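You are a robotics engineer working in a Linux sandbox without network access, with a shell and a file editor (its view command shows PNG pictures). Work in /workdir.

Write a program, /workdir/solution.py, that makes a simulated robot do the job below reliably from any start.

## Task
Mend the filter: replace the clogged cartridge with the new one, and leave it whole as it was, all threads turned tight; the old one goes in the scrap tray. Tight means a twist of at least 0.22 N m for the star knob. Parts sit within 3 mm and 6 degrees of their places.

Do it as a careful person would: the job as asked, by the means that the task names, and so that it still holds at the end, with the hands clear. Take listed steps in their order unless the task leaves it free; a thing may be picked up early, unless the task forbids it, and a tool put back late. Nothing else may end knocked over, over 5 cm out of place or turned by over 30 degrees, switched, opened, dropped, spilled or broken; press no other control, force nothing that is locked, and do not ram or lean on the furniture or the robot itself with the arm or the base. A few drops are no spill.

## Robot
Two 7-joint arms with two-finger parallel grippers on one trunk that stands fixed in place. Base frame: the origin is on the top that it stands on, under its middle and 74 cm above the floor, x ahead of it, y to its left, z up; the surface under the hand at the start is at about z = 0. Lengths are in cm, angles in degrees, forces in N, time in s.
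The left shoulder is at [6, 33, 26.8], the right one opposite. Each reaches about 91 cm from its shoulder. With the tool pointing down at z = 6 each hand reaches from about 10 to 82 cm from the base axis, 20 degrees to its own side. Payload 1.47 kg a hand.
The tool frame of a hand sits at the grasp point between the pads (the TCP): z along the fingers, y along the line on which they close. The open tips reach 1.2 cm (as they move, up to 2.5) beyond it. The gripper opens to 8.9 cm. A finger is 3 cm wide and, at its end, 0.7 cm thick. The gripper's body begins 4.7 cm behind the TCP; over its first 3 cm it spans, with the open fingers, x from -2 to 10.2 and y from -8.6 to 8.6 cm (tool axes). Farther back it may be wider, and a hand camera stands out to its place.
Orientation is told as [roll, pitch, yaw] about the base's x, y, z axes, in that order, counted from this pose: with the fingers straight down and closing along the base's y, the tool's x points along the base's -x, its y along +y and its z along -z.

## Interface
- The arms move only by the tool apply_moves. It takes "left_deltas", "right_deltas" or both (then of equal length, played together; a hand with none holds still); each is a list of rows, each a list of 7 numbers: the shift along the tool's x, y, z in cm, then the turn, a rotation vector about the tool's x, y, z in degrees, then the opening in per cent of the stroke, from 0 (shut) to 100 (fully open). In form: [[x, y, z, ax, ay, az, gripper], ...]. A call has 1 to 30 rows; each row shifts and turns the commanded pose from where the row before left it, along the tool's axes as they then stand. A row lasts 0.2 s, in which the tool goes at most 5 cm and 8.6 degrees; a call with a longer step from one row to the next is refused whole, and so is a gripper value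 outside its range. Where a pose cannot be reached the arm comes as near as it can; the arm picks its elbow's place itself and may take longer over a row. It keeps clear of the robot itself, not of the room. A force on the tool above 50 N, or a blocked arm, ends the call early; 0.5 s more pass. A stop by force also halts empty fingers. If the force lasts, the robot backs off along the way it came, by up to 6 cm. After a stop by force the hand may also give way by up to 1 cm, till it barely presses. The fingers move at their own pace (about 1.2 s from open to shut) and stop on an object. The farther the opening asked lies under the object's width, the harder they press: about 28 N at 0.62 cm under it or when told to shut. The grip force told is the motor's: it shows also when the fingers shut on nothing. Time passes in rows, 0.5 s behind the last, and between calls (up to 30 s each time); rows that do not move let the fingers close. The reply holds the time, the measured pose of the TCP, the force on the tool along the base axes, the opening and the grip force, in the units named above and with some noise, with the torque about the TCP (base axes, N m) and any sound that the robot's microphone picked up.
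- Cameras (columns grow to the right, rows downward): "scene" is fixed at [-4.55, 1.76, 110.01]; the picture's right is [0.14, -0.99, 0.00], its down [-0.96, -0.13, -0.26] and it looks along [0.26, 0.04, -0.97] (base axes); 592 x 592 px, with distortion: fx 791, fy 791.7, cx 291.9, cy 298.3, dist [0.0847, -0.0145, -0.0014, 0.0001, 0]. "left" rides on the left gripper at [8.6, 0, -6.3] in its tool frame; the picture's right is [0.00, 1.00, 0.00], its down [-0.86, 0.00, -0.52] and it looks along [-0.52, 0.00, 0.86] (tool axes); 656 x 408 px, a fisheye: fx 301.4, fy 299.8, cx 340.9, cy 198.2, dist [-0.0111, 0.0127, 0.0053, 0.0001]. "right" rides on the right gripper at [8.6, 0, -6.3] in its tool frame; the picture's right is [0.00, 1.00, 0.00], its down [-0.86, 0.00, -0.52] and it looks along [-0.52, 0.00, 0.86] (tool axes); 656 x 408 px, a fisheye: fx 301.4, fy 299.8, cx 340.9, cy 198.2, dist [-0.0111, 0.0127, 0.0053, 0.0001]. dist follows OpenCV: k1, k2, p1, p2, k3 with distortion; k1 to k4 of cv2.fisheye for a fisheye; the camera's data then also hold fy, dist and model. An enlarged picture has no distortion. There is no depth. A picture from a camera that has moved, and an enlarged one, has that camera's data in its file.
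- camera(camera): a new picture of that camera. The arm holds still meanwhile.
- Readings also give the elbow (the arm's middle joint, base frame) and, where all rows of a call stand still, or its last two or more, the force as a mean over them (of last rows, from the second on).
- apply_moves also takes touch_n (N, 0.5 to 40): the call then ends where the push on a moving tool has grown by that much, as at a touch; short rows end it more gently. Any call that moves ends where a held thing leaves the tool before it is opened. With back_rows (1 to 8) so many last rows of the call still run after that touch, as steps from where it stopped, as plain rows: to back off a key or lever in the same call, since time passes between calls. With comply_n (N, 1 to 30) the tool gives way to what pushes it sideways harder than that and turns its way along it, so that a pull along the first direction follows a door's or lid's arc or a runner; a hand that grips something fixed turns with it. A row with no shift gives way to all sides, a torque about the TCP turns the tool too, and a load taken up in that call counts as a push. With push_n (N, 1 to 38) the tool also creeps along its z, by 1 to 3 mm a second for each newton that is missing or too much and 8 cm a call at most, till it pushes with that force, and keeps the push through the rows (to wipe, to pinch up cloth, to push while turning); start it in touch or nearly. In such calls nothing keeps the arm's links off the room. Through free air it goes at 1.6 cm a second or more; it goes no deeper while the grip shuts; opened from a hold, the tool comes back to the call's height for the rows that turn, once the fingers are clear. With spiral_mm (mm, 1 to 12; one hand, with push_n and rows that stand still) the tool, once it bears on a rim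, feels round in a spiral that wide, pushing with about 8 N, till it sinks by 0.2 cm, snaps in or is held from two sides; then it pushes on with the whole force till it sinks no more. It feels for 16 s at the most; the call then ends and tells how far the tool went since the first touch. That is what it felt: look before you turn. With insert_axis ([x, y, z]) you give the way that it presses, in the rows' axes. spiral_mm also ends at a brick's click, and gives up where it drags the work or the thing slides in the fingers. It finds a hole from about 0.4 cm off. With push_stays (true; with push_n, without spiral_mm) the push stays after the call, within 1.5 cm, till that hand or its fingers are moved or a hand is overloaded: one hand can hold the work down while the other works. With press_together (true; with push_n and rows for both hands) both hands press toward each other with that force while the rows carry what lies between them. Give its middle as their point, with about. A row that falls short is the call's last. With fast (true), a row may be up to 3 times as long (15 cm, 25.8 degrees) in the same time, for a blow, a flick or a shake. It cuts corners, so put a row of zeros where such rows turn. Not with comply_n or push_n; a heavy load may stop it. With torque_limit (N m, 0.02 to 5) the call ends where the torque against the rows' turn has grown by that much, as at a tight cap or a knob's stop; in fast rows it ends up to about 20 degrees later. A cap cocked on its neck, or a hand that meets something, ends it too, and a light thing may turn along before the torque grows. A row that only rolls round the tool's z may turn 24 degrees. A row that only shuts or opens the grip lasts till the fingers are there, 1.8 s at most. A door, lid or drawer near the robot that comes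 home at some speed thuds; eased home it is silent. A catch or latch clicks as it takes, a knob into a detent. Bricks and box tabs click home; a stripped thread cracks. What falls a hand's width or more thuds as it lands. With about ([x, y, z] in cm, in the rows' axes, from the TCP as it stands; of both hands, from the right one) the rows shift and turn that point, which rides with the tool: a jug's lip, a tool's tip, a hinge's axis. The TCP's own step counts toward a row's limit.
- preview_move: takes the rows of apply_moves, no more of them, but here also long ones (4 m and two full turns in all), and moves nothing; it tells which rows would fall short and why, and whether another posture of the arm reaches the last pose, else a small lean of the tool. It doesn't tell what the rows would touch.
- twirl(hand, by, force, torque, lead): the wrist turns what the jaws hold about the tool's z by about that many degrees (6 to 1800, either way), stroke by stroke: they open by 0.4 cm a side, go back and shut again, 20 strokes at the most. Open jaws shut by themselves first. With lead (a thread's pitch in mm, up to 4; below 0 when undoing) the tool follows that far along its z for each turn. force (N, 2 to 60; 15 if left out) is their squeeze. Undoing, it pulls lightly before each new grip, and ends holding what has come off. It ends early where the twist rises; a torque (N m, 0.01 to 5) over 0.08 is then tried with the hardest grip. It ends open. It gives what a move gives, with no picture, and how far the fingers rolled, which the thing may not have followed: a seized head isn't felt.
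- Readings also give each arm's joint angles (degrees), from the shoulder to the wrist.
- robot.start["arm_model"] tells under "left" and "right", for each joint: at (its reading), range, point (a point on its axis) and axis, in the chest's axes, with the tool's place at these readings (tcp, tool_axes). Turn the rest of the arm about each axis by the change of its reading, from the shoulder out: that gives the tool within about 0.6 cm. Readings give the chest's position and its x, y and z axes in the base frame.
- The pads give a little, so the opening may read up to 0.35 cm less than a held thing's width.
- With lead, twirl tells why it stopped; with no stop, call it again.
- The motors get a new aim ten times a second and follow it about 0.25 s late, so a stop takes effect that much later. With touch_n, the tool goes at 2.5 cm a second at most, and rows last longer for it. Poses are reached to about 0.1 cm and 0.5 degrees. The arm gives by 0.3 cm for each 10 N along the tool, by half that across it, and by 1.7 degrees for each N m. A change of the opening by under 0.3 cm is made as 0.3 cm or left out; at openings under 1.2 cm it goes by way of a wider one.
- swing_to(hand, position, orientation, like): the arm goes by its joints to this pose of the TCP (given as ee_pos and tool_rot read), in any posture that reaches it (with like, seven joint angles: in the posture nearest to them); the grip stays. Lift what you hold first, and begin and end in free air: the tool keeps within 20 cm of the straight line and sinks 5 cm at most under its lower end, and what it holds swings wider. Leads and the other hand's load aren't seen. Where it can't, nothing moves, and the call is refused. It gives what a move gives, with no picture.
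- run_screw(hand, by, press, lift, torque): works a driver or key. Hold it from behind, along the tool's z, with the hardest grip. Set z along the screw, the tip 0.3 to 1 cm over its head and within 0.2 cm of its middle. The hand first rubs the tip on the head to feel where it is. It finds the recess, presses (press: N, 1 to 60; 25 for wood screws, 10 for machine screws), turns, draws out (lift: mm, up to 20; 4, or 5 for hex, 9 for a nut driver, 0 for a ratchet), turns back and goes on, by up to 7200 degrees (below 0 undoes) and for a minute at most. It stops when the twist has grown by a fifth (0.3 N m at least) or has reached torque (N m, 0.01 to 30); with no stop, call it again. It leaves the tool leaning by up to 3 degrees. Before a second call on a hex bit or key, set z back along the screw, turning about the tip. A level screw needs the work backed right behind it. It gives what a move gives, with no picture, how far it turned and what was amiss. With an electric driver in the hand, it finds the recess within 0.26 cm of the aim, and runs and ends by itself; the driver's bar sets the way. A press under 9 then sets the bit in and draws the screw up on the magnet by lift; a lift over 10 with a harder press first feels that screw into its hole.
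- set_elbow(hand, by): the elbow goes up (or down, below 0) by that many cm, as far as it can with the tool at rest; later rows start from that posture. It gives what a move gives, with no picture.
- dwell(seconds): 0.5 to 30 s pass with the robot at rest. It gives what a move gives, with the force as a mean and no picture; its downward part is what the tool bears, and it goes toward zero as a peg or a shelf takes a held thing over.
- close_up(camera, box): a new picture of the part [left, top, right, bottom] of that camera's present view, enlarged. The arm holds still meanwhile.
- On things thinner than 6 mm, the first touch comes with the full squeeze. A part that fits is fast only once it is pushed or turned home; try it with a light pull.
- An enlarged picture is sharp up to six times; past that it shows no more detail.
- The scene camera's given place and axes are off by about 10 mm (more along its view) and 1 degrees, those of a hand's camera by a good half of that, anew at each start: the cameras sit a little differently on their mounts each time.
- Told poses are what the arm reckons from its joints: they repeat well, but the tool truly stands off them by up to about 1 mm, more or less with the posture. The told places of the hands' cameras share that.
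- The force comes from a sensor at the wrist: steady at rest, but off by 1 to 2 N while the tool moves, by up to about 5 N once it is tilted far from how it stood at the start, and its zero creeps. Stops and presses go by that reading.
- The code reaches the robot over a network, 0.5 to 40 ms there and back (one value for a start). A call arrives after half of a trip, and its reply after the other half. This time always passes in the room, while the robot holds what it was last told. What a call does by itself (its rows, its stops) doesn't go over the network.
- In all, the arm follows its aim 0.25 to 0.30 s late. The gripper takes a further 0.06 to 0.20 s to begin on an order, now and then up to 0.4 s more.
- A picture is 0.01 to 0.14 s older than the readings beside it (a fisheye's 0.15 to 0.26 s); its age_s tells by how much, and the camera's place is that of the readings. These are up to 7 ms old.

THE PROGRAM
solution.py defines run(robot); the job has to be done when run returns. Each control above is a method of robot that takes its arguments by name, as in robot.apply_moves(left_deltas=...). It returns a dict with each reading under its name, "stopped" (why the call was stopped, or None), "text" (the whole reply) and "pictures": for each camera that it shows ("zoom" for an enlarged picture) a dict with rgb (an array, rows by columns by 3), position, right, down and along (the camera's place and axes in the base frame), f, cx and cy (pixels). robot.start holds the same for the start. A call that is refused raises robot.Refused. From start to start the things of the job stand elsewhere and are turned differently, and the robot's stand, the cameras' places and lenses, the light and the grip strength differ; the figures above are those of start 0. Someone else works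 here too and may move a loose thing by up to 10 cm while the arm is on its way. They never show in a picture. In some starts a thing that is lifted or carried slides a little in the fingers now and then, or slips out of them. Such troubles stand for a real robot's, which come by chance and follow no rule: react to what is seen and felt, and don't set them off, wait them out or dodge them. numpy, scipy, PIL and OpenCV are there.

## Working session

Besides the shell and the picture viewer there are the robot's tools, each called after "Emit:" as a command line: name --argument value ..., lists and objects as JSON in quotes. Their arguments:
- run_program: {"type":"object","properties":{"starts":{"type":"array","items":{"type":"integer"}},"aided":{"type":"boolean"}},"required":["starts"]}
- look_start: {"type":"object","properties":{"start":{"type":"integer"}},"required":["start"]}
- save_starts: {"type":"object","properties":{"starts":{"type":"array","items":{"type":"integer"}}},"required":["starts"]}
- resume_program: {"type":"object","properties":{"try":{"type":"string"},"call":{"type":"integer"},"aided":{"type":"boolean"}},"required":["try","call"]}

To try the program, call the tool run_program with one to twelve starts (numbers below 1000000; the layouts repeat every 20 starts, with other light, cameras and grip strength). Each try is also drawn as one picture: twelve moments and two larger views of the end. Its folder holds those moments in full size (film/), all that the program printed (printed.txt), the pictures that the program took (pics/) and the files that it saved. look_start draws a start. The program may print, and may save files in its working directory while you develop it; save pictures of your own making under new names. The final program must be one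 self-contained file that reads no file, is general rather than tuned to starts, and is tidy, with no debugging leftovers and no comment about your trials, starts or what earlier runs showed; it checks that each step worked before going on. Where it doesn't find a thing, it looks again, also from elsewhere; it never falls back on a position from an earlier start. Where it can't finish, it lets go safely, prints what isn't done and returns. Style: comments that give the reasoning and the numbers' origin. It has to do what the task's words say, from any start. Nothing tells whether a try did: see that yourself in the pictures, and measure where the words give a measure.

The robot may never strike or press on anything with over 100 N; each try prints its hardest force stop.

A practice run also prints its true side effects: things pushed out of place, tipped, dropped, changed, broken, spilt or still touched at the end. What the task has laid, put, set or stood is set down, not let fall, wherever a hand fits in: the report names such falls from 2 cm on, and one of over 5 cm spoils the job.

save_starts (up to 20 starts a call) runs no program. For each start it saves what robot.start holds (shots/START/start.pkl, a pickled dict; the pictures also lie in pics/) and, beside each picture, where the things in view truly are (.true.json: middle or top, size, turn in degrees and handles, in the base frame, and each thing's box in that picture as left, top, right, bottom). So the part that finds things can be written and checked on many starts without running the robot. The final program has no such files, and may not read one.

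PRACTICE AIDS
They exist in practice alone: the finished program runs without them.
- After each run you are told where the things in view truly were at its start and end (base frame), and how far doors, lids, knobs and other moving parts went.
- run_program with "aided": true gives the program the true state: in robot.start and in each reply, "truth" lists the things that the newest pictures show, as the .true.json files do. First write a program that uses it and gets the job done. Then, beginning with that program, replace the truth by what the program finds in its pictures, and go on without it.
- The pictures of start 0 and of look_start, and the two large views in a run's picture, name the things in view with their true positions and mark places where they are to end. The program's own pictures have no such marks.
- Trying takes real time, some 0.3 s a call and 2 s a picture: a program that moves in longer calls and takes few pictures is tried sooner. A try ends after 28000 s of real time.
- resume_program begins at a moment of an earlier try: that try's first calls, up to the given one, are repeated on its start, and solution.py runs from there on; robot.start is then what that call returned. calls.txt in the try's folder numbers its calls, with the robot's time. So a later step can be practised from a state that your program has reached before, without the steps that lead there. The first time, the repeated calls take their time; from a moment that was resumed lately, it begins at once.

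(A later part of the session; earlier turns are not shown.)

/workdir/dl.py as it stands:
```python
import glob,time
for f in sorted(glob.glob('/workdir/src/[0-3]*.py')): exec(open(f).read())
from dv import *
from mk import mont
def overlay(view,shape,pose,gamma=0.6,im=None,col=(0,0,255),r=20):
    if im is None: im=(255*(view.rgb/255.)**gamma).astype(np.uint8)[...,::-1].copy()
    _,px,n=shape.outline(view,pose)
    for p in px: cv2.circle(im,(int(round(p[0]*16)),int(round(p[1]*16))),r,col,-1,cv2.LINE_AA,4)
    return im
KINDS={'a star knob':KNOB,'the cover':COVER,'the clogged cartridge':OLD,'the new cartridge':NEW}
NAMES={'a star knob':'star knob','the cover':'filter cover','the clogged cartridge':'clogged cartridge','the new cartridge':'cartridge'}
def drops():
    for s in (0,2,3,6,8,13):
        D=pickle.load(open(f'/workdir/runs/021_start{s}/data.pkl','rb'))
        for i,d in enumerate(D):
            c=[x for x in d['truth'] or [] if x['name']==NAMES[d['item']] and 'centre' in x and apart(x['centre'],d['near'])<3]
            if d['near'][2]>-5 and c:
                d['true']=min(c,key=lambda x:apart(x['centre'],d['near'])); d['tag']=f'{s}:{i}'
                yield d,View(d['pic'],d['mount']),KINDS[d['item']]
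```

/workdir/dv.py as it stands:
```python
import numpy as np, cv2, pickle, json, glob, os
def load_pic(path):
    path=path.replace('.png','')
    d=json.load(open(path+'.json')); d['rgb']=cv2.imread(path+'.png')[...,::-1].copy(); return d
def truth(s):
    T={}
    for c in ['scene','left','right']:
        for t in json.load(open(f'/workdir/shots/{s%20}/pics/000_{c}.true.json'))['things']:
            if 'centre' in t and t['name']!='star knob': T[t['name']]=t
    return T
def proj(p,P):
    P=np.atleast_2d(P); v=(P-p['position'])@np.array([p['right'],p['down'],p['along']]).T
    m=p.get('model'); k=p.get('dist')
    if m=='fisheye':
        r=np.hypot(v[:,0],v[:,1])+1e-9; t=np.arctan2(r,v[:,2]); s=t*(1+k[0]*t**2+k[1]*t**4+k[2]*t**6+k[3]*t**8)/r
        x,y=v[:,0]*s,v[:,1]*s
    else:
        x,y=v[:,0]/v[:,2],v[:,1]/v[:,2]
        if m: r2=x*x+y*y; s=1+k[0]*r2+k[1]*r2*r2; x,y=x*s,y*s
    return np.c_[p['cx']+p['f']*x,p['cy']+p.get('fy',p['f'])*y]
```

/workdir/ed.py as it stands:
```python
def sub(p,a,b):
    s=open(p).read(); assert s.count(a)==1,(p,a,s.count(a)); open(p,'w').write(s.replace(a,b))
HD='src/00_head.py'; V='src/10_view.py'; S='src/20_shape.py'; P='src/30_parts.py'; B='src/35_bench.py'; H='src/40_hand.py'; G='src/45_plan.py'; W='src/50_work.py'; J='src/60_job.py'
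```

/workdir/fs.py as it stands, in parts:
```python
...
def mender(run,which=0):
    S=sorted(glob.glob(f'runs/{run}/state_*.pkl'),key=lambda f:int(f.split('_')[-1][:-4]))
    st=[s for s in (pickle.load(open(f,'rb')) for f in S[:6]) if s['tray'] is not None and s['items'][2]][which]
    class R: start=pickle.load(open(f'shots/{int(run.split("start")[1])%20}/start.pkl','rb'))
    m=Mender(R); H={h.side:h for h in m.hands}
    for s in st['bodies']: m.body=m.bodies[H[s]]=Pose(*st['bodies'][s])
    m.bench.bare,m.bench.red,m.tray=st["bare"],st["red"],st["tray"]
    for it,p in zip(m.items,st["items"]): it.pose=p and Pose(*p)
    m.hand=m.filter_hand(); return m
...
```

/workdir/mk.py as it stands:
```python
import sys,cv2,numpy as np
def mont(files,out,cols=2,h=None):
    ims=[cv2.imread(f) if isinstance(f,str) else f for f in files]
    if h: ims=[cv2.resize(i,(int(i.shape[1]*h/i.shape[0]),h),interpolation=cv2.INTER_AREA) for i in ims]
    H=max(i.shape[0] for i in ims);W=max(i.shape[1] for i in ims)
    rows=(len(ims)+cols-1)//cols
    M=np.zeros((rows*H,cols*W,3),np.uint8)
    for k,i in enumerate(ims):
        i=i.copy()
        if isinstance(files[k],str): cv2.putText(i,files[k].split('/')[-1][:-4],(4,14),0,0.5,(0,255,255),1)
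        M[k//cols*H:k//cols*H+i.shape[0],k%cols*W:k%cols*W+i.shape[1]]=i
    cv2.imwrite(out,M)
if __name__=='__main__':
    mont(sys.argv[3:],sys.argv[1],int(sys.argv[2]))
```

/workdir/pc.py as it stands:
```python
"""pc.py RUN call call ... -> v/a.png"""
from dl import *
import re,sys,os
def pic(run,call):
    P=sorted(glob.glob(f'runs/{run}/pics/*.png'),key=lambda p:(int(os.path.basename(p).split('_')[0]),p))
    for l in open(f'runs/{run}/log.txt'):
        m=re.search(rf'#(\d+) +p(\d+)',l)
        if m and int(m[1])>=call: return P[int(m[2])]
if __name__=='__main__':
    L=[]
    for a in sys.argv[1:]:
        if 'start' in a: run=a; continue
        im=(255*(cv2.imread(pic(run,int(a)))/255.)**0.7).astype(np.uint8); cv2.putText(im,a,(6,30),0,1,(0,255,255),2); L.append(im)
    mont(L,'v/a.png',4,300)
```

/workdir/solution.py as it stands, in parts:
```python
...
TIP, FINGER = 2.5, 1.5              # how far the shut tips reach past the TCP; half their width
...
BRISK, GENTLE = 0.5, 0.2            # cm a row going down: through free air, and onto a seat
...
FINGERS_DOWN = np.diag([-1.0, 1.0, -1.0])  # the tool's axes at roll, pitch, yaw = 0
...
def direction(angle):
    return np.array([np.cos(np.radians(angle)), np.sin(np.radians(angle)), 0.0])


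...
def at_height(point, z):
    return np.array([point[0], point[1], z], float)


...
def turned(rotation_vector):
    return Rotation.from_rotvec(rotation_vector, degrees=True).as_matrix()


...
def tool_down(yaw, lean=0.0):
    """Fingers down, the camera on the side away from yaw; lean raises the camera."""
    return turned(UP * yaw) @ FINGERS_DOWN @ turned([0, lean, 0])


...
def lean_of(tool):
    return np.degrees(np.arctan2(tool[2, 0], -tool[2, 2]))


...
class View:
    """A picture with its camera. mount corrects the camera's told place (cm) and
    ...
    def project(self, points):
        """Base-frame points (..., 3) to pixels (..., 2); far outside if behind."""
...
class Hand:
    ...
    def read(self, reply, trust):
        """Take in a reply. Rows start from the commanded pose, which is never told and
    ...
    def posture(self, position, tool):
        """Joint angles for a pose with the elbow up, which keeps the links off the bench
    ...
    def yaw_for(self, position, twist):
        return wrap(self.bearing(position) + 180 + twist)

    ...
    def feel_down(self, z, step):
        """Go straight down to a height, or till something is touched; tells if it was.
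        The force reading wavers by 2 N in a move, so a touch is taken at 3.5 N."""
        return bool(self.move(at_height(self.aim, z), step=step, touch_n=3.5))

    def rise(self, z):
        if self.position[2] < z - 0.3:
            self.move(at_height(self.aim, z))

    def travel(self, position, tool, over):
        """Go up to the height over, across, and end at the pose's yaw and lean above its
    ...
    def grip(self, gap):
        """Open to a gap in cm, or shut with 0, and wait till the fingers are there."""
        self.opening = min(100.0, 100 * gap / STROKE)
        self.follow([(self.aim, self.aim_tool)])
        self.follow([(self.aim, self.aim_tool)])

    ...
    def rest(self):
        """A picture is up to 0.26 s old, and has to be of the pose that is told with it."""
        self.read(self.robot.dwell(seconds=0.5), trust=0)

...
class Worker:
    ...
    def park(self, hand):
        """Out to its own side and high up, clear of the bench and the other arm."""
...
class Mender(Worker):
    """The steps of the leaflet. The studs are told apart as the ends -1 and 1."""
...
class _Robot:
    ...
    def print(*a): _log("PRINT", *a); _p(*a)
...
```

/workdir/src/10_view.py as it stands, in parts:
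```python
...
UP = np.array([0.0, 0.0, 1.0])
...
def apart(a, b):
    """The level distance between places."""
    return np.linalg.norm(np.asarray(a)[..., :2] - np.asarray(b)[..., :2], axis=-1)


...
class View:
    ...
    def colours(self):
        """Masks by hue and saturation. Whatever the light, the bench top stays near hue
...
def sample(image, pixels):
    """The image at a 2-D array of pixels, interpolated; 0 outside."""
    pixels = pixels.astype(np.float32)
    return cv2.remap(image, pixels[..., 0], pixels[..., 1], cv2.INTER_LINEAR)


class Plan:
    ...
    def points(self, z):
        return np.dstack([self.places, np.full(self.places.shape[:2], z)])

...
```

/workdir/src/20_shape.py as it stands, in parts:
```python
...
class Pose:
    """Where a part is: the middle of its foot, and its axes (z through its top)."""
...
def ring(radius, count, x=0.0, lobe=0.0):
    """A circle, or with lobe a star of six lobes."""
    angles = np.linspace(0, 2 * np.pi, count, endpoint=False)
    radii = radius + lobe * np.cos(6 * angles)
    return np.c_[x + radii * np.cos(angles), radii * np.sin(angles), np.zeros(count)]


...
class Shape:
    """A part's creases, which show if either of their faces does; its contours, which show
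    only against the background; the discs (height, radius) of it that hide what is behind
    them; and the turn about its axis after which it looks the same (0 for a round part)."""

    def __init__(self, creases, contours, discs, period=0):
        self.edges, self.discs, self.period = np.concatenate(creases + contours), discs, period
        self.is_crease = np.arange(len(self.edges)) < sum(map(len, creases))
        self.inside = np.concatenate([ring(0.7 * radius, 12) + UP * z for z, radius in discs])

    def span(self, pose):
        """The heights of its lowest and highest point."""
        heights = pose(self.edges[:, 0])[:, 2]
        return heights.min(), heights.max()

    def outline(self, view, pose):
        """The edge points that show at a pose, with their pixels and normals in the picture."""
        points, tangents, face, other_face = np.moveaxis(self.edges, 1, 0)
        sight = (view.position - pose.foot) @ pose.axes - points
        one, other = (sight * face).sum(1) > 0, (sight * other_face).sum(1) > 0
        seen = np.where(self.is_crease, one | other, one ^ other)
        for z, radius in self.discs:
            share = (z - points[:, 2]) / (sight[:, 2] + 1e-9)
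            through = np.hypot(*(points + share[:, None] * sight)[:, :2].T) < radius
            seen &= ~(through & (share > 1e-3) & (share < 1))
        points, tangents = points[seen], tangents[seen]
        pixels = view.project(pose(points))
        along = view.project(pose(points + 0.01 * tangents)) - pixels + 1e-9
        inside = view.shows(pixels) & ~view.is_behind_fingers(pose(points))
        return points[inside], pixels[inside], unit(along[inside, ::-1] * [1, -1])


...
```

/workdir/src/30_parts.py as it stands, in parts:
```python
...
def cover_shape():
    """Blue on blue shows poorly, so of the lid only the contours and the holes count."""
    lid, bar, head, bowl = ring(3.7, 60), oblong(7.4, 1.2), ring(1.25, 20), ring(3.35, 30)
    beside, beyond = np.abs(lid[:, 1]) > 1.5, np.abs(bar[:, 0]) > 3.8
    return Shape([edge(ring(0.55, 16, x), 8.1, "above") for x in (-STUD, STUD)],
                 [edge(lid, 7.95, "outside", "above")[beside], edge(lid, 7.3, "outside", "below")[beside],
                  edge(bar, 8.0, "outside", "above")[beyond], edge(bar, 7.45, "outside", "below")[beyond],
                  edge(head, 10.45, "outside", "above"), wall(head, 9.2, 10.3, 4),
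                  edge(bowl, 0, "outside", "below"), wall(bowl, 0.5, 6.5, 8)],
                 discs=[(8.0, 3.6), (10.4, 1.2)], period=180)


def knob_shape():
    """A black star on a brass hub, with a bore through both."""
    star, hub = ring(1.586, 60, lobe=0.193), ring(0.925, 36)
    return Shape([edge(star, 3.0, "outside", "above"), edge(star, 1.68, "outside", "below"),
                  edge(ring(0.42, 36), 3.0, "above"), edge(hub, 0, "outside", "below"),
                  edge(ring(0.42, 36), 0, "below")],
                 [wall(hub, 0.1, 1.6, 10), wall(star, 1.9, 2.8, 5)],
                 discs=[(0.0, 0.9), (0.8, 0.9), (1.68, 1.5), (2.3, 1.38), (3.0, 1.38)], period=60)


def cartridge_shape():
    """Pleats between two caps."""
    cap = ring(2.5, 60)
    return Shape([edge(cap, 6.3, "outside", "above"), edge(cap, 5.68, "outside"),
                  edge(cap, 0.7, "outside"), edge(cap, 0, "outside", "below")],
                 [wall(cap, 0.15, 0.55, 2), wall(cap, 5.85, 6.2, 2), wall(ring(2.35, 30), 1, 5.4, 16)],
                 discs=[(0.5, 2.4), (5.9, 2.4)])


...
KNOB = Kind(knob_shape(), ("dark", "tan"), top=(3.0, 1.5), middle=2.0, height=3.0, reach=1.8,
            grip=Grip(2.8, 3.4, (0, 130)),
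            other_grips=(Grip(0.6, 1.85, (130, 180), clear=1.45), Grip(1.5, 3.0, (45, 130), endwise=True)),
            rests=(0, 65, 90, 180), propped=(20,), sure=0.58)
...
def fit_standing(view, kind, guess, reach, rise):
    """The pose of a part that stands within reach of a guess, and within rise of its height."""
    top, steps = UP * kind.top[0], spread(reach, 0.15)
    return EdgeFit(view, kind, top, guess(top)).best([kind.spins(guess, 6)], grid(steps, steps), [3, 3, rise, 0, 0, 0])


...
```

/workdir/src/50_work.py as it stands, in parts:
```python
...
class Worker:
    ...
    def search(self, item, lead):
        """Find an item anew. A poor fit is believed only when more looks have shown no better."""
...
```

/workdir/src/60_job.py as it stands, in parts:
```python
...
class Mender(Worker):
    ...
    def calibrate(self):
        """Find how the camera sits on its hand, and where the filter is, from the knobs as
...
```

```bash
cd /workdir && cat src/*.py > solution.py && cat >> solution.py <<'EOF'

def run(robot):
    import pickle
    m = Mender(robot); L, R = m.hands
    m.park(L); m.park(R); out = []
    def shot(tag):
        R.rest(); v = View(robot.start["pictures"]["scene"])
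        pts = R.position + np.array(list(product((-10, 15), (-12, 12), (-24, 4)))) @ R.tool.T
        px = v.project(pts); lo, hi = np.clip(px.min(0), 0, 590), np.clip(px.max(0), 0, 591)
        p = robot.close_up(camera="scene", box=[int(x) for x in (*lo, *hi)])["pictures"]["zoom"]
        out.append((tag, p, R.position, R.tool, R.gap))
    P = np.array([20., 8, 50])
    for tag, tool, gaps in (("xz", turned([90, 0, 0]) @ FINGERS_DOWN, (4.5,)),
                      ("yz", turned([90, 0, 0]) @ FINGERS_DOWN @ turned([0, 0, -90]), (0, 4.5, 8.88))):
        try:
            R.read(robot.swing_to(hand="right", position=P.tolist(), orientation=Rotation.from_matrix(tool @ FINGERS_DOWN).as_euler("xyz", degrees=True).tolist()), 1)
        except robot.Refused as e:
            print(tag, e); continue
        for g in gaps: R.grip(g); shot(tag)
    tool = turned([150, 0, 0]) @ FINGERS_DOWN
    try:
        R.read(robot.swing_to(hand="right", position=[15, -8, 68], orientation=Rotation.from_matrix(tool @ FINGERS_DOWN).as_euler("xyz", degrees=True).tolist()), 1)
        R.grip(4.5); shot("xy")
    except robot.Refused as e: print(e)
    pickle.dump(out, open("hand.pkl", "wb"))
EOF
```

```text
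(no output)
```

Emit:
run_program --starts '[0]' --aided true

```text
start 0: the program ran to its end; ended at 26 s after 21 calls; force stops 0; side effects: none; picture: runs/041_start0/film.png
truly, at the start (base frame, cm): cartridge middle [34.2, 32.8, 3.2], turned 28.0 degrees; filter cover middle [29.0, 12.0, 7.7], turned -90.0 degrees; star knob middle [29.0, 18.2, 12.0], turned -90.0 degrees; star knob middle [29.0, 5.8, 12.0], turned -90.0 degrees; clogged cartridge middle [29.0, 12.0, 6.2], turned -90.0 degrees; scrap tray top [21.6, -13.9, 0.4], turned -72.0 degrees; leaflet middle [54.5, 0.7, 13.3], turned -73.0 degrees; scrap tray middle [21.6, -13.9, 1.5], turned -72.0 degrees
truly, at the end (base frame, cm): cartridge middle [34.2, 32.8, 3.2], turned 28.0 degrees; filter cover middle [29.0, 12.0, 7.7], turned -90.0 degrees; star knob middle [29.0, 18.2, 12.0], turned -90.0 degrees; star knob middle [29.0, 5.8, 12.0], turned -90.0 degrees; clogged cartridge middle [29.0, 12.0, 6.2], turned -90.0 degrees; scrap tray top [21.6, -13.9, 0.4], turned -72.0 degrees
<frozen runpy>:88: UserWarning: Gimbal lock detected. Setting third angle to zero since it is not possible to uniquely determine all angles.
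it found no way there; nothing moved
```

```bash
cd /workdir && cat > hg.py <<'EOF'
from dl import *
D=pickle.load(open('runs/041_start0/hand.pkl','rb')); L=[]
for tag,p,pos,tool,gap in D:
    v=View(p); a=np.arange(-13,15,0.05); z=np.arange(4,-26,-0.05)
    A,Z=np.meshgrid(a,z); P=np.zeros(A.shape+(3,)); P[...,0 if tag=='xz' else 1]=A; P[...,2]=Z
    im=sample(v.rgb,v.project(pos+P@tool.T)); im=(255*(im/255.)**0.6).astype(np.uint8)[...,::-1].copy()
    for t in range(-12,15,2): x=int((t+13)/0.05); cv2.line(im,(x,0),(x,600),(0,255,255) if t else (0,0,255),1); cv2.putText(im,str(t),(x+2,12),0,0.4,(0,0,255),1)
    for t in range(-24,4,2): y=int((4-t)/0.05); cv2.line(im,(0,y),(560,y),(0,255,255) if t else (0,0,255),1); cv2.putText(im,str(t),(2,y-2),0,0.4,(0,0,255),1)
    cv2.putText(im,f'{tag} {gap}',(400,590),0,0.8,(0,0,255),2); L.append(im)
cv2.imwrite('v/a.png',np.vstack([np.hstack(L[:2]),np.hstack(L[2:4])]))
EOF
python hg.py
```

```text
(no output)
```

View /workdir/v/a.png

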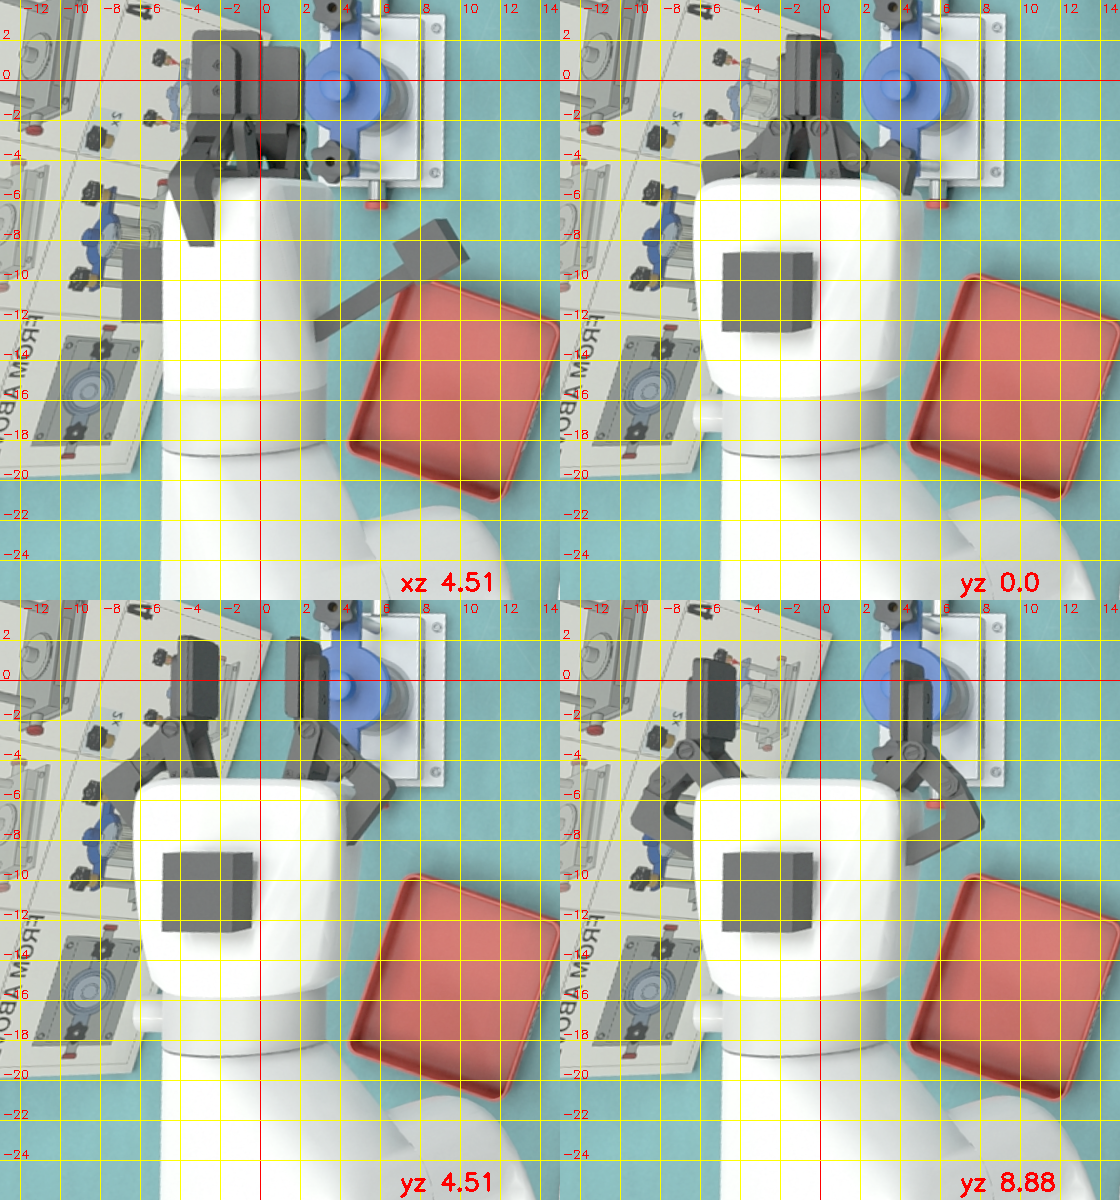

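```bash
cd /workdir && cat src/*.py > solution.py && cat >> solution.py <<'EOF'

def run(robot):
    m = Mender(robot); L, R = m.hands
    m.park(L); m.park(R); L.grip(4.8)
    for P, twist, lean in (([40,50],0,-40),([40,50],0,-46),([40,50],0,-52),([40,50],90,-40),([40,50],-90,-40),([45,50],150,-40),([45,50],0,45),([40,50],90,45),([40,50],-90,45)):
        P = at_height(P, 25); tool = tool_down(L.yaw_for(P, twist), lean)
        try: L.travel(P, tool, 25)
        except Blocked as e: print(twist, lean, "blocked"); continue
        j0 = L.joints; L.feel_down(7, BRISK); t = L.feel_down(0, GENTLE)
        print(twist, lean, t, L.position.round(2), round(lean_of(L.tool), 1), "tips", round(np.abs(tool[2]) @ [FINGER, 0, TIP], 2), L.reply["left_ft_torque"], j0, L.joints, L.reply["left_elbow"])
        L.rise(25)
    m.park(L)
EOF
cat > ik.py <<'EOF'
from fs import *
m=mender('036_start100'); h=m.hands[0]
for lean in (-40,45):
  for tw in (0,45,90,135,160):
    print(lean,tw,[''.join('#' if h.posture(P:=at_height(h.shoulder+r*direction(-10),z),tool_down(h.yaw_for(P,tw),lean)) is not None else '.' for r in range(10,85,5)) for z in (3,23,31)])
EOF
python ik.py
```

```text
-40 0 ['#########......', '#########......', '########.......']
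-40 45 ['##########.....', '##########.....', '#########......']
-40 90 ['#############..', '############...', '############...']
-40 135 ['...############', '###############', '##############.']
-40 160 ['#.#############', '###############', '###############']
45 0 ['.....##########', '##..###########', '###############']
45 45 ['...############', '###############', '###############']
45 90 ['#############..', '############...', '############...']
45 135 ['##########.....', '##########.....', '#########......']
45 160 ['.########......', '#########......', '########.......']
```

Emit:
run_program --starts '[0]' --aided true

```text
start 0: the program ran to its end; ended at 223 s after 63 calls; force stops 0; side effects: none; picture: runs/042_start0/film.png
truly, at the start (base frame, cm): cartridge middle [34.2, 32.8, 3.2], turned 28.0 degrees; filter cover middle [29.0, 12.0, 7.7], turned -90.0 degrees; star knob middle [29.0, 18.2, 12.0], turned -90.0 degrees; star knob middle [29.0, 5.8, 12.0], turned -90.0 degrees; clogged cartridge middle [29.0, 12.0, 6.2], turned -90.0 degrees; scrap tray top [21.6, -13.9, 0.4], turned -72.0 degrees; leaflet middle [54.5, 0.7, 13.3], turned -73.0 degrees; scrap tray middle [21.6, -13.9, 1.5], turned -72.0 degrees
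truly, at the end (base frame, cm): cartridge middle [34.2, 32.8, 3.2], turned 28.0 degrees; filter cover middle [29.0, 12.0, 7.7], turned -90.0 degrees; star knob middle [29.0, 18.2, 12.0], turned -90.0 degrees; star knob middle [29.0, 5.8, 12.0], turned -90.0 degrees; clogged cartridge middle [29.0, 12.0, 6.2], turned -90.0 degrees; scrap tray top [21.6, -13.9, 0.4], turned -72.0 degrees; white strainer block middle [25.5, -80.5, 0.7], turned -90.0 degrees
0 -40 True [40.07 50.    2.71] -40.1 tips 2.88 [-0.03, 0.05, -0.01] [-46.8  17.6  23.7  94.1  -4.1 109.9   5.1] [-44.7  35.7  20.4 107.1 -10.   80.    8.4] [22.3, 46.5, 47.71]
0 -46 True [39.92 49.93  2.69] -45.8 tips 2.82 [-0.05, 0.04, 0.0] [-43.5  22.2  20.7  89.1  -4.1 115.6   5.5] [-43.5  40.2  19.7 101.4 -10.   86.8   8.7] [23.69, 47.3, 46.01]
0 -52 True [39.95 49.99  3.53] -51.9 tips 2.72 [-0.01, 0.05, 0.01] [-43.7  28.7  22.3  82.7  -5.  122.5   7.1] [-42.1  44.8  19.   94.2  -9.5  95.5   8.4] [25.12, 47.99, 44.08]
90 -40 True [39.96 50.02  2.73] -39.8 tips 2.88 [-0.12, 0.04, -0.07] [-52.8  -9.5   4.6 128.4  37.7  80.9  55.2] [-55.4  17.5  11.2 137.   46.6  50.5  33.9] [14.6, 43.7, 53.2]
-90 -40 True [40.05 49.95  2.73] -39.9 tips 2.88 [0.02, -0.06, -0.05] [-35.2 -10.9  28.2 129.  -33.2  77.5 -59.3] [-36.1  19.9  27.9 135.5 -57.3  59.7 -26.9] [19.0, 39.51, 52.8]
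150 -40 True [44.94 50.06  2.73] -39.9 tips 2.88 [-0.13, 0.0, -0.09] [-29.7 -27.5   0.2 151.7  47.7  30.6 107.6] [-17.9  11.4  -9.4 146.4 119.   25.6  32.7] [16.11, 37.2, 54.49]
0 45 True [45.03 50.    2.7 ] 44.9 tips 2.83 [-0.07, 0.0, -0.06] [-15.6 -31.4 -14.7 162.4 -32.3   4.1  23.6] [-46.7  31.6  24.8 161.9   9.4 -56.9 -15.3] [20.92, 45.6, 49.31]
90 45 True [39.89 50.15  2.71] 44.7 tips 2.83 [0.03, 0.0, -0.03] [-56.4 -12.3  50.2 128.9 -33.3  77.8 121.2] [-50.2  28.   45.2 133.1 -65.6  72.4 159.8] [19.8, 43.72, 50.91]
-90 45 True [39.94 50.09  2.71] 45.0 tips 2.83 [-0.15, 0.06, -0.08] [   9.1  -13.9  -55.6  129.    31.9   76.8 -120.2] [  -0.4   30.2  -48.7  132.4   66.8   75.  -160.9] [23.72, 37.11, 50.41]
```

```bash
cd /workdir && cp -r src old/src_040 && cat > e5.py <<'EOF'
from ed import *
sub(S,'''    """A part's creases, which show if either of their faces does; its contours, which show
    only against the background; the discs (height, radius) of it that hide what is behind
    them; and the turn about its axis after which it looks the same (0 for a round part)."""

    def __init__(self, creases, contours, discs, period=0):
        self.edges, self.discs, self.period = np.concatenate(creases + contours), discs, period
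        self.is_crease = np.arange(len(self.edges)) < sum(map(len, creases))
        self.inside = np.concatenate([ring(0.7 * radius, 12) + UP * z for z, radius in discs])
''','''    """A part's creases, which show if either of their faces does; its contours, which show
    only against the background; the discs (height, radius, which of its colours) that hide what
    is behind them; and the turn about its axis after which it looks the same (0 if it is round)."""

    def __init__(self, creases, contours, discs, period=0):
        self.edges, self.discs, self.period = np.concatenate(creases + contours), np.array(discs), period
        self.is_crease = np.arange(len(self.edges)) < sum(map(len, creases))
        self.inside = np.concatenate([ring(0.7 * radius, 12) + UP * z for z, radius, _ in discs])

    def crossings(self, points, sights):
        """For each point and disc, the share of the way to the eye at which the disc is in
        the line of sight, or -1."""
        shares = (self.discs[:, 0] - points[:, 2:]) / (sights[:, 2:] + 1e-9)
        through = apart(points[:, None] + shares[..., None] * sights[:, None], [0, 0]) < self.discs[:, 1]
        return np.where(through & (shares < 1), shares, -1)

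    def tones(self, view, pose):
        """Which of its colours shows in front of each of its inside points."""
        sights = (view.position - pose.foot) @ pose.axes - self.inside
        return self.discs[self.crossings(self.inside, sights).argmax(1), 2].astype(int)
''')
sub(S,'''        seen = np.where(self.is_crease, one | other, one ^ other)
        for z, radius in self.discs:
            share = (z - points[:, 2]) / (sight[:, 2] + 1e-9)
            through = np.hypot(*(points + share[:, None] * sight)[:, :2].T) < radius
            seen &= ~(through & (share > 1e-3) & (share < 1))
''','''        seen = np.where(self.is_crease, one | other, one ^ other) & (self.crossings(points, sight) < 1e-3).all(1)
''')
sub(P,'discs=[(8.0, 3.6), (10.4, 1.2)]','discs=[(8.0, 3.6, 0), (10.4, 1.2, 0)]')
sub(P,'discs=[(0.0, 0.9), (0.8, 0.9), (1.68, 1.5), (2.3, 1.38), (3.0, 1.38)]','discs=[(0.0, 0.9, 1), (0.8, 0.9, 1), (1.68, 1.5, 0), (2.3, 1.38, 0), (3.0, 1.38, 0)]')
sub(P,'discs=[(0.5, 2.4), (5.9, 2.4)]','discs=[(0.5, 2.4, 0), (5.9, 2.4, 0)]')
EOF
python e5.py && cat > tk.py <<'EOF'
from pc import *
cases=[]
for f in sorted(glob.glob('runs/0[34]*/log.txt')):
    run=f.split('/')[1]; side='left'
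    for l in open(f):
        m=re.search(r'#(\d+) .*fit_fallen\((\[[^]]*3\.0\]), \((.*?)\)\) -> \(P(\[.*?\]) tilt ([\d.]+) spin (-?\d+), ([\d.]+)\) TRUE (.*) off (\[.*?\]) tilt (\d+)',l)
        if m and float(m[7])>0.55: cases.append((run,int(m[1]),eval(m[2]),eval('['+m[3]+']'),eval(m[4]),float(m[5]),float(m[6]),float(m[7]),m[8],eval(m[9]),int(m[10])))
def view_of(run,call):
    S=sorted(glob.glob(f'runs/{run}/state_*.pkl'),key=lambda f:int(f.split('_')[-1][:-4]))
    st=pickle.load(open(S[-1],'rb')); p=pic(run,call); Ps=sorted(glob.glob(f'runs/{run}/pics/*.png'),key=lambda p:(int(os.path.basename(p).split('_')[0]),p))
    side=[q for q in Ps[:Ps.index(p)] if q.endswith(('left.png','right.png'))][-1].split('_')[-1][:-4]
    return View(load_pic(p),st['mount'][side])
if __name__=='__main__':
  R=[]
  for run,call,pt,fl,foot,tilt,spin,sc,name,off,tt in cases:
    try: v=view_of(run,call)
    except Exception as e: continue
    pose=Pose(foot,turned(UP*(spin if 20<tilt<160 else 0))@turned([0,tilt,0])); t=KNOB.shape.tones(v,pose); px=v.project(pose(KNOB.shape.inside))[None]
    d,b=sample(v.colours['dark'],px)[0],sample(v.colours['tan'],px)[0]
    ok=name=='star k' and np.linalg.norm(off[:2])<0.6 and abs(tt-tilt)<10
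    R.append((ok,round(float(np.where(t,b,d).mean()),2),run[:3]+run[9:],call,sc,round(tilt),tt,int(t.sum()),round(float(b[t==1].mean()),2) if t.any() else None,round(float(d[t==0].mean()),2)))
  pickle.dump(R,open('tk.pkl','wb'))
  G=sorted(r for r in R if r[0]); B=sorted((r for r in R if not r[0]),key=lambda r:-r[1])
  print(len(G),len(B)); print('good',[r[1] for r in G]); print('bad',[r[1] for r in B])
  for r in G[:12]+B[:14]: print(*r)
EOF
python tk.py
```

```text
125 285
good [0.0, 0.03, 0.2, 0.2, 0.27, 0.4, 0.41, 0.44, 0.47, 0.49, 0.51, 0.54, 0.55, 0.56, 0.57, 0.59, 0.59, 0.59, 0.61, 0.63, 0.67, 0.68, 0.69, 0.7, 0.71, 0.73, 0.73, 0.73, 0.73, 0.74, 0.76, 0.76, 0.76, 0.76, 0.76, 0.76, 0.77, 0.77, 0.77, 0.77, 0.77, 0.78, 0.78, 0.78, 0.78, 0.78, 0.79, 0.79, 0.79, 0.8, 0.8, 0.8, 0.8, 0.8, 0.8, 0.8, 0.8, 0.81, 0.83, 0.83, 0.83, 0.85, 0.85, 0.85, 0.85, 0.86, 0.86, 0.86, 0.87, 0.87, 0.87, 0.88, 0.88, 0.88, 0.88, 0.88, 0.89, 0.89, 0.89, 0.89, 0.89, 0.9, 0.9, 0.9, 0.9, 0.91, 0.91, 0.91, 0.91, 0.91, 0.92, 0.92, 0.92, 0.92, 0.93, 0.93, 0.93, 0.93, 0.94, 0.95, 0.95, 0.95, 0.95, 0.95, 0.95, 0.96, 0.97, 0.97, 0.98, 0.98, 0.98, 0.98, 0.98, 0.98, 0.98, 0.98, 0.99, 1.0, 1.0, 1.0, 1.0, 1.0, 1.0, 1.0, 1.0]
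bad [1.0, 1.0, 1.0, 0.98, 0.98, 0.95, 0.95, 0.95, 0.9, 0.87, 0.87, 0.87, 0.83, 0.82, 0.8, 0.79, 0.78, 0.77, 0.77, 0.76, 0.72, 0.71, 0.71, 0.7, 0.7, 0.7, 0.69, 0.69, 0.68, 0.65, 0.65, 0.64, 0.64, 0.63, 0.63, 0.63, 0.63, 0.63, 0.62, 0.6, 0.6, 0.6, 0.6, 0.6, 0.6, 0.6, 0.6, 0.6, 0.6, 0.6, 0.6, 0.6, 0.6, 0.6, 0.6, 0.6, 0.6, 0.6, 0.6, 0.6, 0.6, 0.6, 0.6, 0.6, 0.6, 0.6, 0.6, 0.6, 0.6, 0.6, 0.6, 0.6, 0.6, 0.6, 0.6, 0.6, 0.6, 0.6, 0.6, 0.6, 0.6, 0.6, 0.6, 0.6, 0.6, 0.6, 0.6, 0.6, 0.6, 0.6, 0.6, 0.6, 0.6, 0.6, 0.6, 0.6, 0.6, 0.6, 0.6, 0.6, 0.6, 0.6, 0.6, 0.6, 0.6, 0.6, 0.6, 0.59, 0.59, 0.59, 0.59, 0.58, 0.58, 0.58, 0.58, 0.58, 0.57, 0.57, 0.57, 0.57, 0.56, 0.56, 0.56, 0.55, 0.55, 0.55, 0.55, 0.55, 0.55, 0.55, 0.55, 0.55, 0.54, 0.54, 0.54, 0.54, 0.54, 0.54, 0.53, 0.53, 0.53, 0.53, 0.53, 0.53, 0.53, 0.52, 0.52, 0.52, 0.51, 0.51, 0.5, 0.5, 0.5, 0.5, 0.49, 0.49, 0.49, 0.49, 0.49, 0.49, 0.48, 0.47, 0.46, 0.46, 0.46, 0.45, 0.45, 0.44, 0.44, 0.44, 0.43, 0.43, 0.43, 0.43, 0.43, 0.43, 0.43, 0.42, 0.42, 0.42, 0.42, 0.42, 0.41, 0.41, 0.41, 0.4, 0.4, 0.4, 0.4, 0.4, 0.4, 0.4, 0.4, 0.39, 0.39, 0.38, 0.38, 0.38, 0.38, 0.38, 0.37, 0.37, 0.37, 0.36, 0.36, 0.35, 0.35, 0.35, 0.34, 0.34, 0.34, 0.34, 0.33, 0.31, 0.3, 0.28, 0.28, 0.28, 0.28, 0.28, 0.27, 0.27, 0.27, 0.27, 0.27, 0.26, 0.26, 0.25, 0.25, 0.25, 0.24, 0.24, 0.23, 0.23, 0.23, 0.23, 0.22, 0.21, 0.2, 0.2, 0.18, 0.18, 0.18, 0.17, 0.17, 0.16, 0.16, 0.15, 0.15, 0.15, 0.15, 0.14, 0.14, 0.13, 0.13, 0.13, 0.12, 0.12, 0.12, 0.11, 0.11, 0.1, 0.09, 0.08, 0.08, 0.06, 0.06, 0.06, 0.05, 0.02, 0.0, 0.0, 0.0, 0.0, 0.0, 0.0, 0.0, 0.0, 0.0, 0.0, 0.0, 0.0, 0.0, 0.0, 0.0]
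True 0.0 03413 270 0.8 90 90 24 0.0 0.0
True 0.03 03313 641 0.58 83 90 24 0.09 0.0
True 0.2 03313 313 0.78 89 90 24 0.0 0.33
True 0.2 03313 677 0.82 91 90 24 0.5 0.0
True 0.27 03213 495 0.6 93 90 24 0.0 0.45
True 0.4 03313 737 0.82 90 90 24 0.0 0.67
True 0.41 03313 654 0.71 90 90 24 0.53 0.33
True 0.44 03313 689 0.78 90 90 24 0.54 0.38
True 0.47 03313 712 0.8 90 90 19 0.95 0.24
True 0.49 03313 447 0.75 90 90 24 0.51 0.48
True 0.51 040117 210 0.65 90 90 24 0.12 0.77
True 0.54 040117 240 0.71 94 90 24 0.17 0.79
False 1.0 0307 672 0.58 31 0 0 None 1.0
False 1.0 03515 891 0.58 41 0 0 None 1.0
False 1.0 03515 1031 0.58 22 0 0 None 1.0
False 0.98 03515 902 0.58 7 0 0 None 0.98
False 0.98 040105 1209 0.62 5 0 0 None 0.98
False 0.95 03515 1110 0.57 6 0 0 None 0.95
False 0.95 040105 1090 0.57 18 0 2 0.0 0.98
False 0.95 040105 1292 0.66 15 0 2 0.0 0.98
False 0.9 03515 598 0.56 41 0 0 None 0.9
False 0.87 03515 1556 0.57 25 0 0 None 0.87
False 0.87 03515 1608 0.64 20 0 0 None 0.87
False 0.87 040105 1271 0.6 16 0 0 None 0.87
False 0.83 03515 1637 0.58 17 0 4 0.0 0.89
False 0.82 03515 821 0.58 16 0 4 0.0 0.87
```

```bash
cd /workdir && cat > tk2.py <<'EOF'
from tk import *
want={('034_start13',270),('033_start13',313),('033_start13',677),('033_start13',737),('032_start13',495),('040_start105',1292),('035_start15',1608),('040_start105',1209)}
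L=[]
for run,call,pt,fl,foot,tilt,spin,sc,name,off,tt in cases:
    if (run,call) in want:
        v=view_of(run,call); pose=Pose(foot,turned(UP*(spin if 20<tilt<160 else 0))@turned([0,tilt,0]))
        im=overlay(v,KNOB.shape,pose,gamma=0.8); cv2.putText(im,f'{run[9:]} {call}',(6,30),0,1,(0,255,255),2); L.append(im)
mont(L,'v/a.png',4,300)
EOF
python tk2.py
```

```text
(no output)
```

View /workdir/v/a.png

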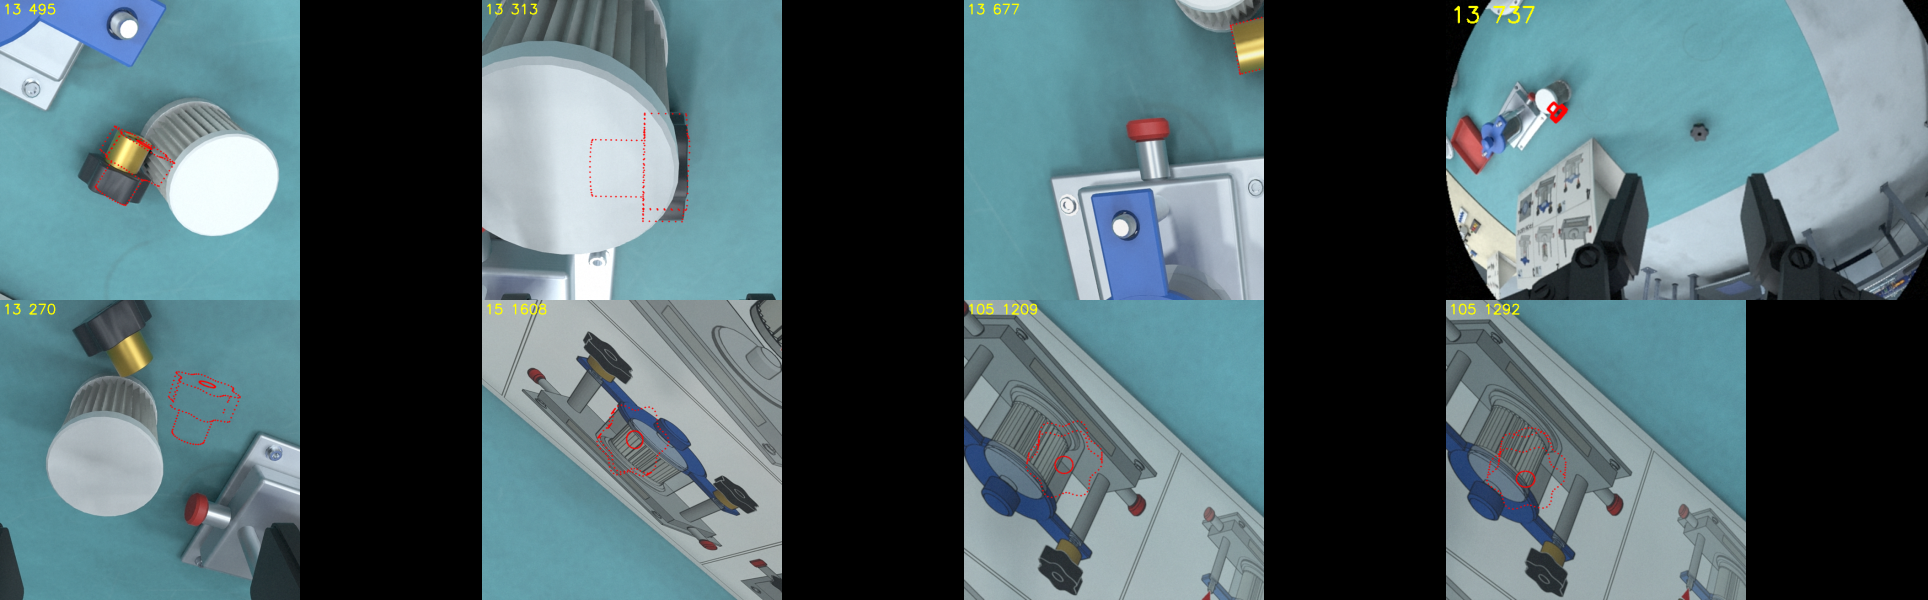

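```bash
cd /workdir && cat > tk3.py <<'EOF'
from tk import *
R={}
for f in sorted(glob.glob('runs/036*/log.txt')+glob.glob('runs/040*/log.txt')+glob.glob('runs/035*/log.txt')):
    run=f.split('/')[1]; ctx=None; cal=False; n=0
    for l in open(f):
        if 'calibrate()' in l: cal=True
        if 'calibrate ->' in l: cal=False
        if re.search(r'unscrew\(|screw_knob_on\(|tighten_both\(|pick\((first|second)',l): ctx='k'
        if re.search(r'pick\((cover|new|clogged)|survey\(',l): ctx=None
        m=re.search(r'#(\d+) .*fit_standing.*-> \(P(\[.*?\]) tilt ([\d.]+) spin (-?\d+), ([\d.]+)\)',l)
        if m and ctx and not cal and float(m[5])>0.7:
            n+=1
            if n%2: continue
            try: v=view_of(run,int(m[1]))
            except Exception: continue
            pose=Pose(eval(m[2]),turned(UP*float(m[4]))); t=KNOB.shape.tones(v,pose); px=v.project(pose(KNOB.shape.inside))[None]
            d,b=sample(v.colours['dark'],px)[0],sample(v.colours['tan'],px)[0]
            R.setdefault(run,[]).append((round(float(np.where(t,b,d).mean()),2),int(m[1])))
print([(k[:3]+k[9:],)+min(v) for k,v in R.items()])
EOF
python tk3.py
```

```text
[('0351', 0.87, 355), ('03514', 0.85, 908), ('03516', 0.55, 685), ('03517', 0.42, 551), ('03519', 0.7, 394), ('036100', 1.0, 154), ('036101', 0.9, 394), ('036102', 0.72, 506), ('036103', 0.53, 540), ('036104', 1.0, 159), ('036105', 1.0, 153), ('036106', 0.82, 999), ('036107', 0.76, 371), ('036108', 0.62, 389), ('036109', 0.55, 380), ('036110', 0.87, 398), ('036111', 0.85, 423), ('040100', 0.88, 372), ('040103', 0.83, 413), ('040104', 0.83, 462), ('040105', 0.76, 390), ('040106', 0.55, 376), ('040112', 0.88, 407), ('040113', 0.33, 385), ('040114', 0.78, 464), ('040115', 0.87, 421), ('040117', 1.0, 155), ('040118', 0.8, 448)]
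```

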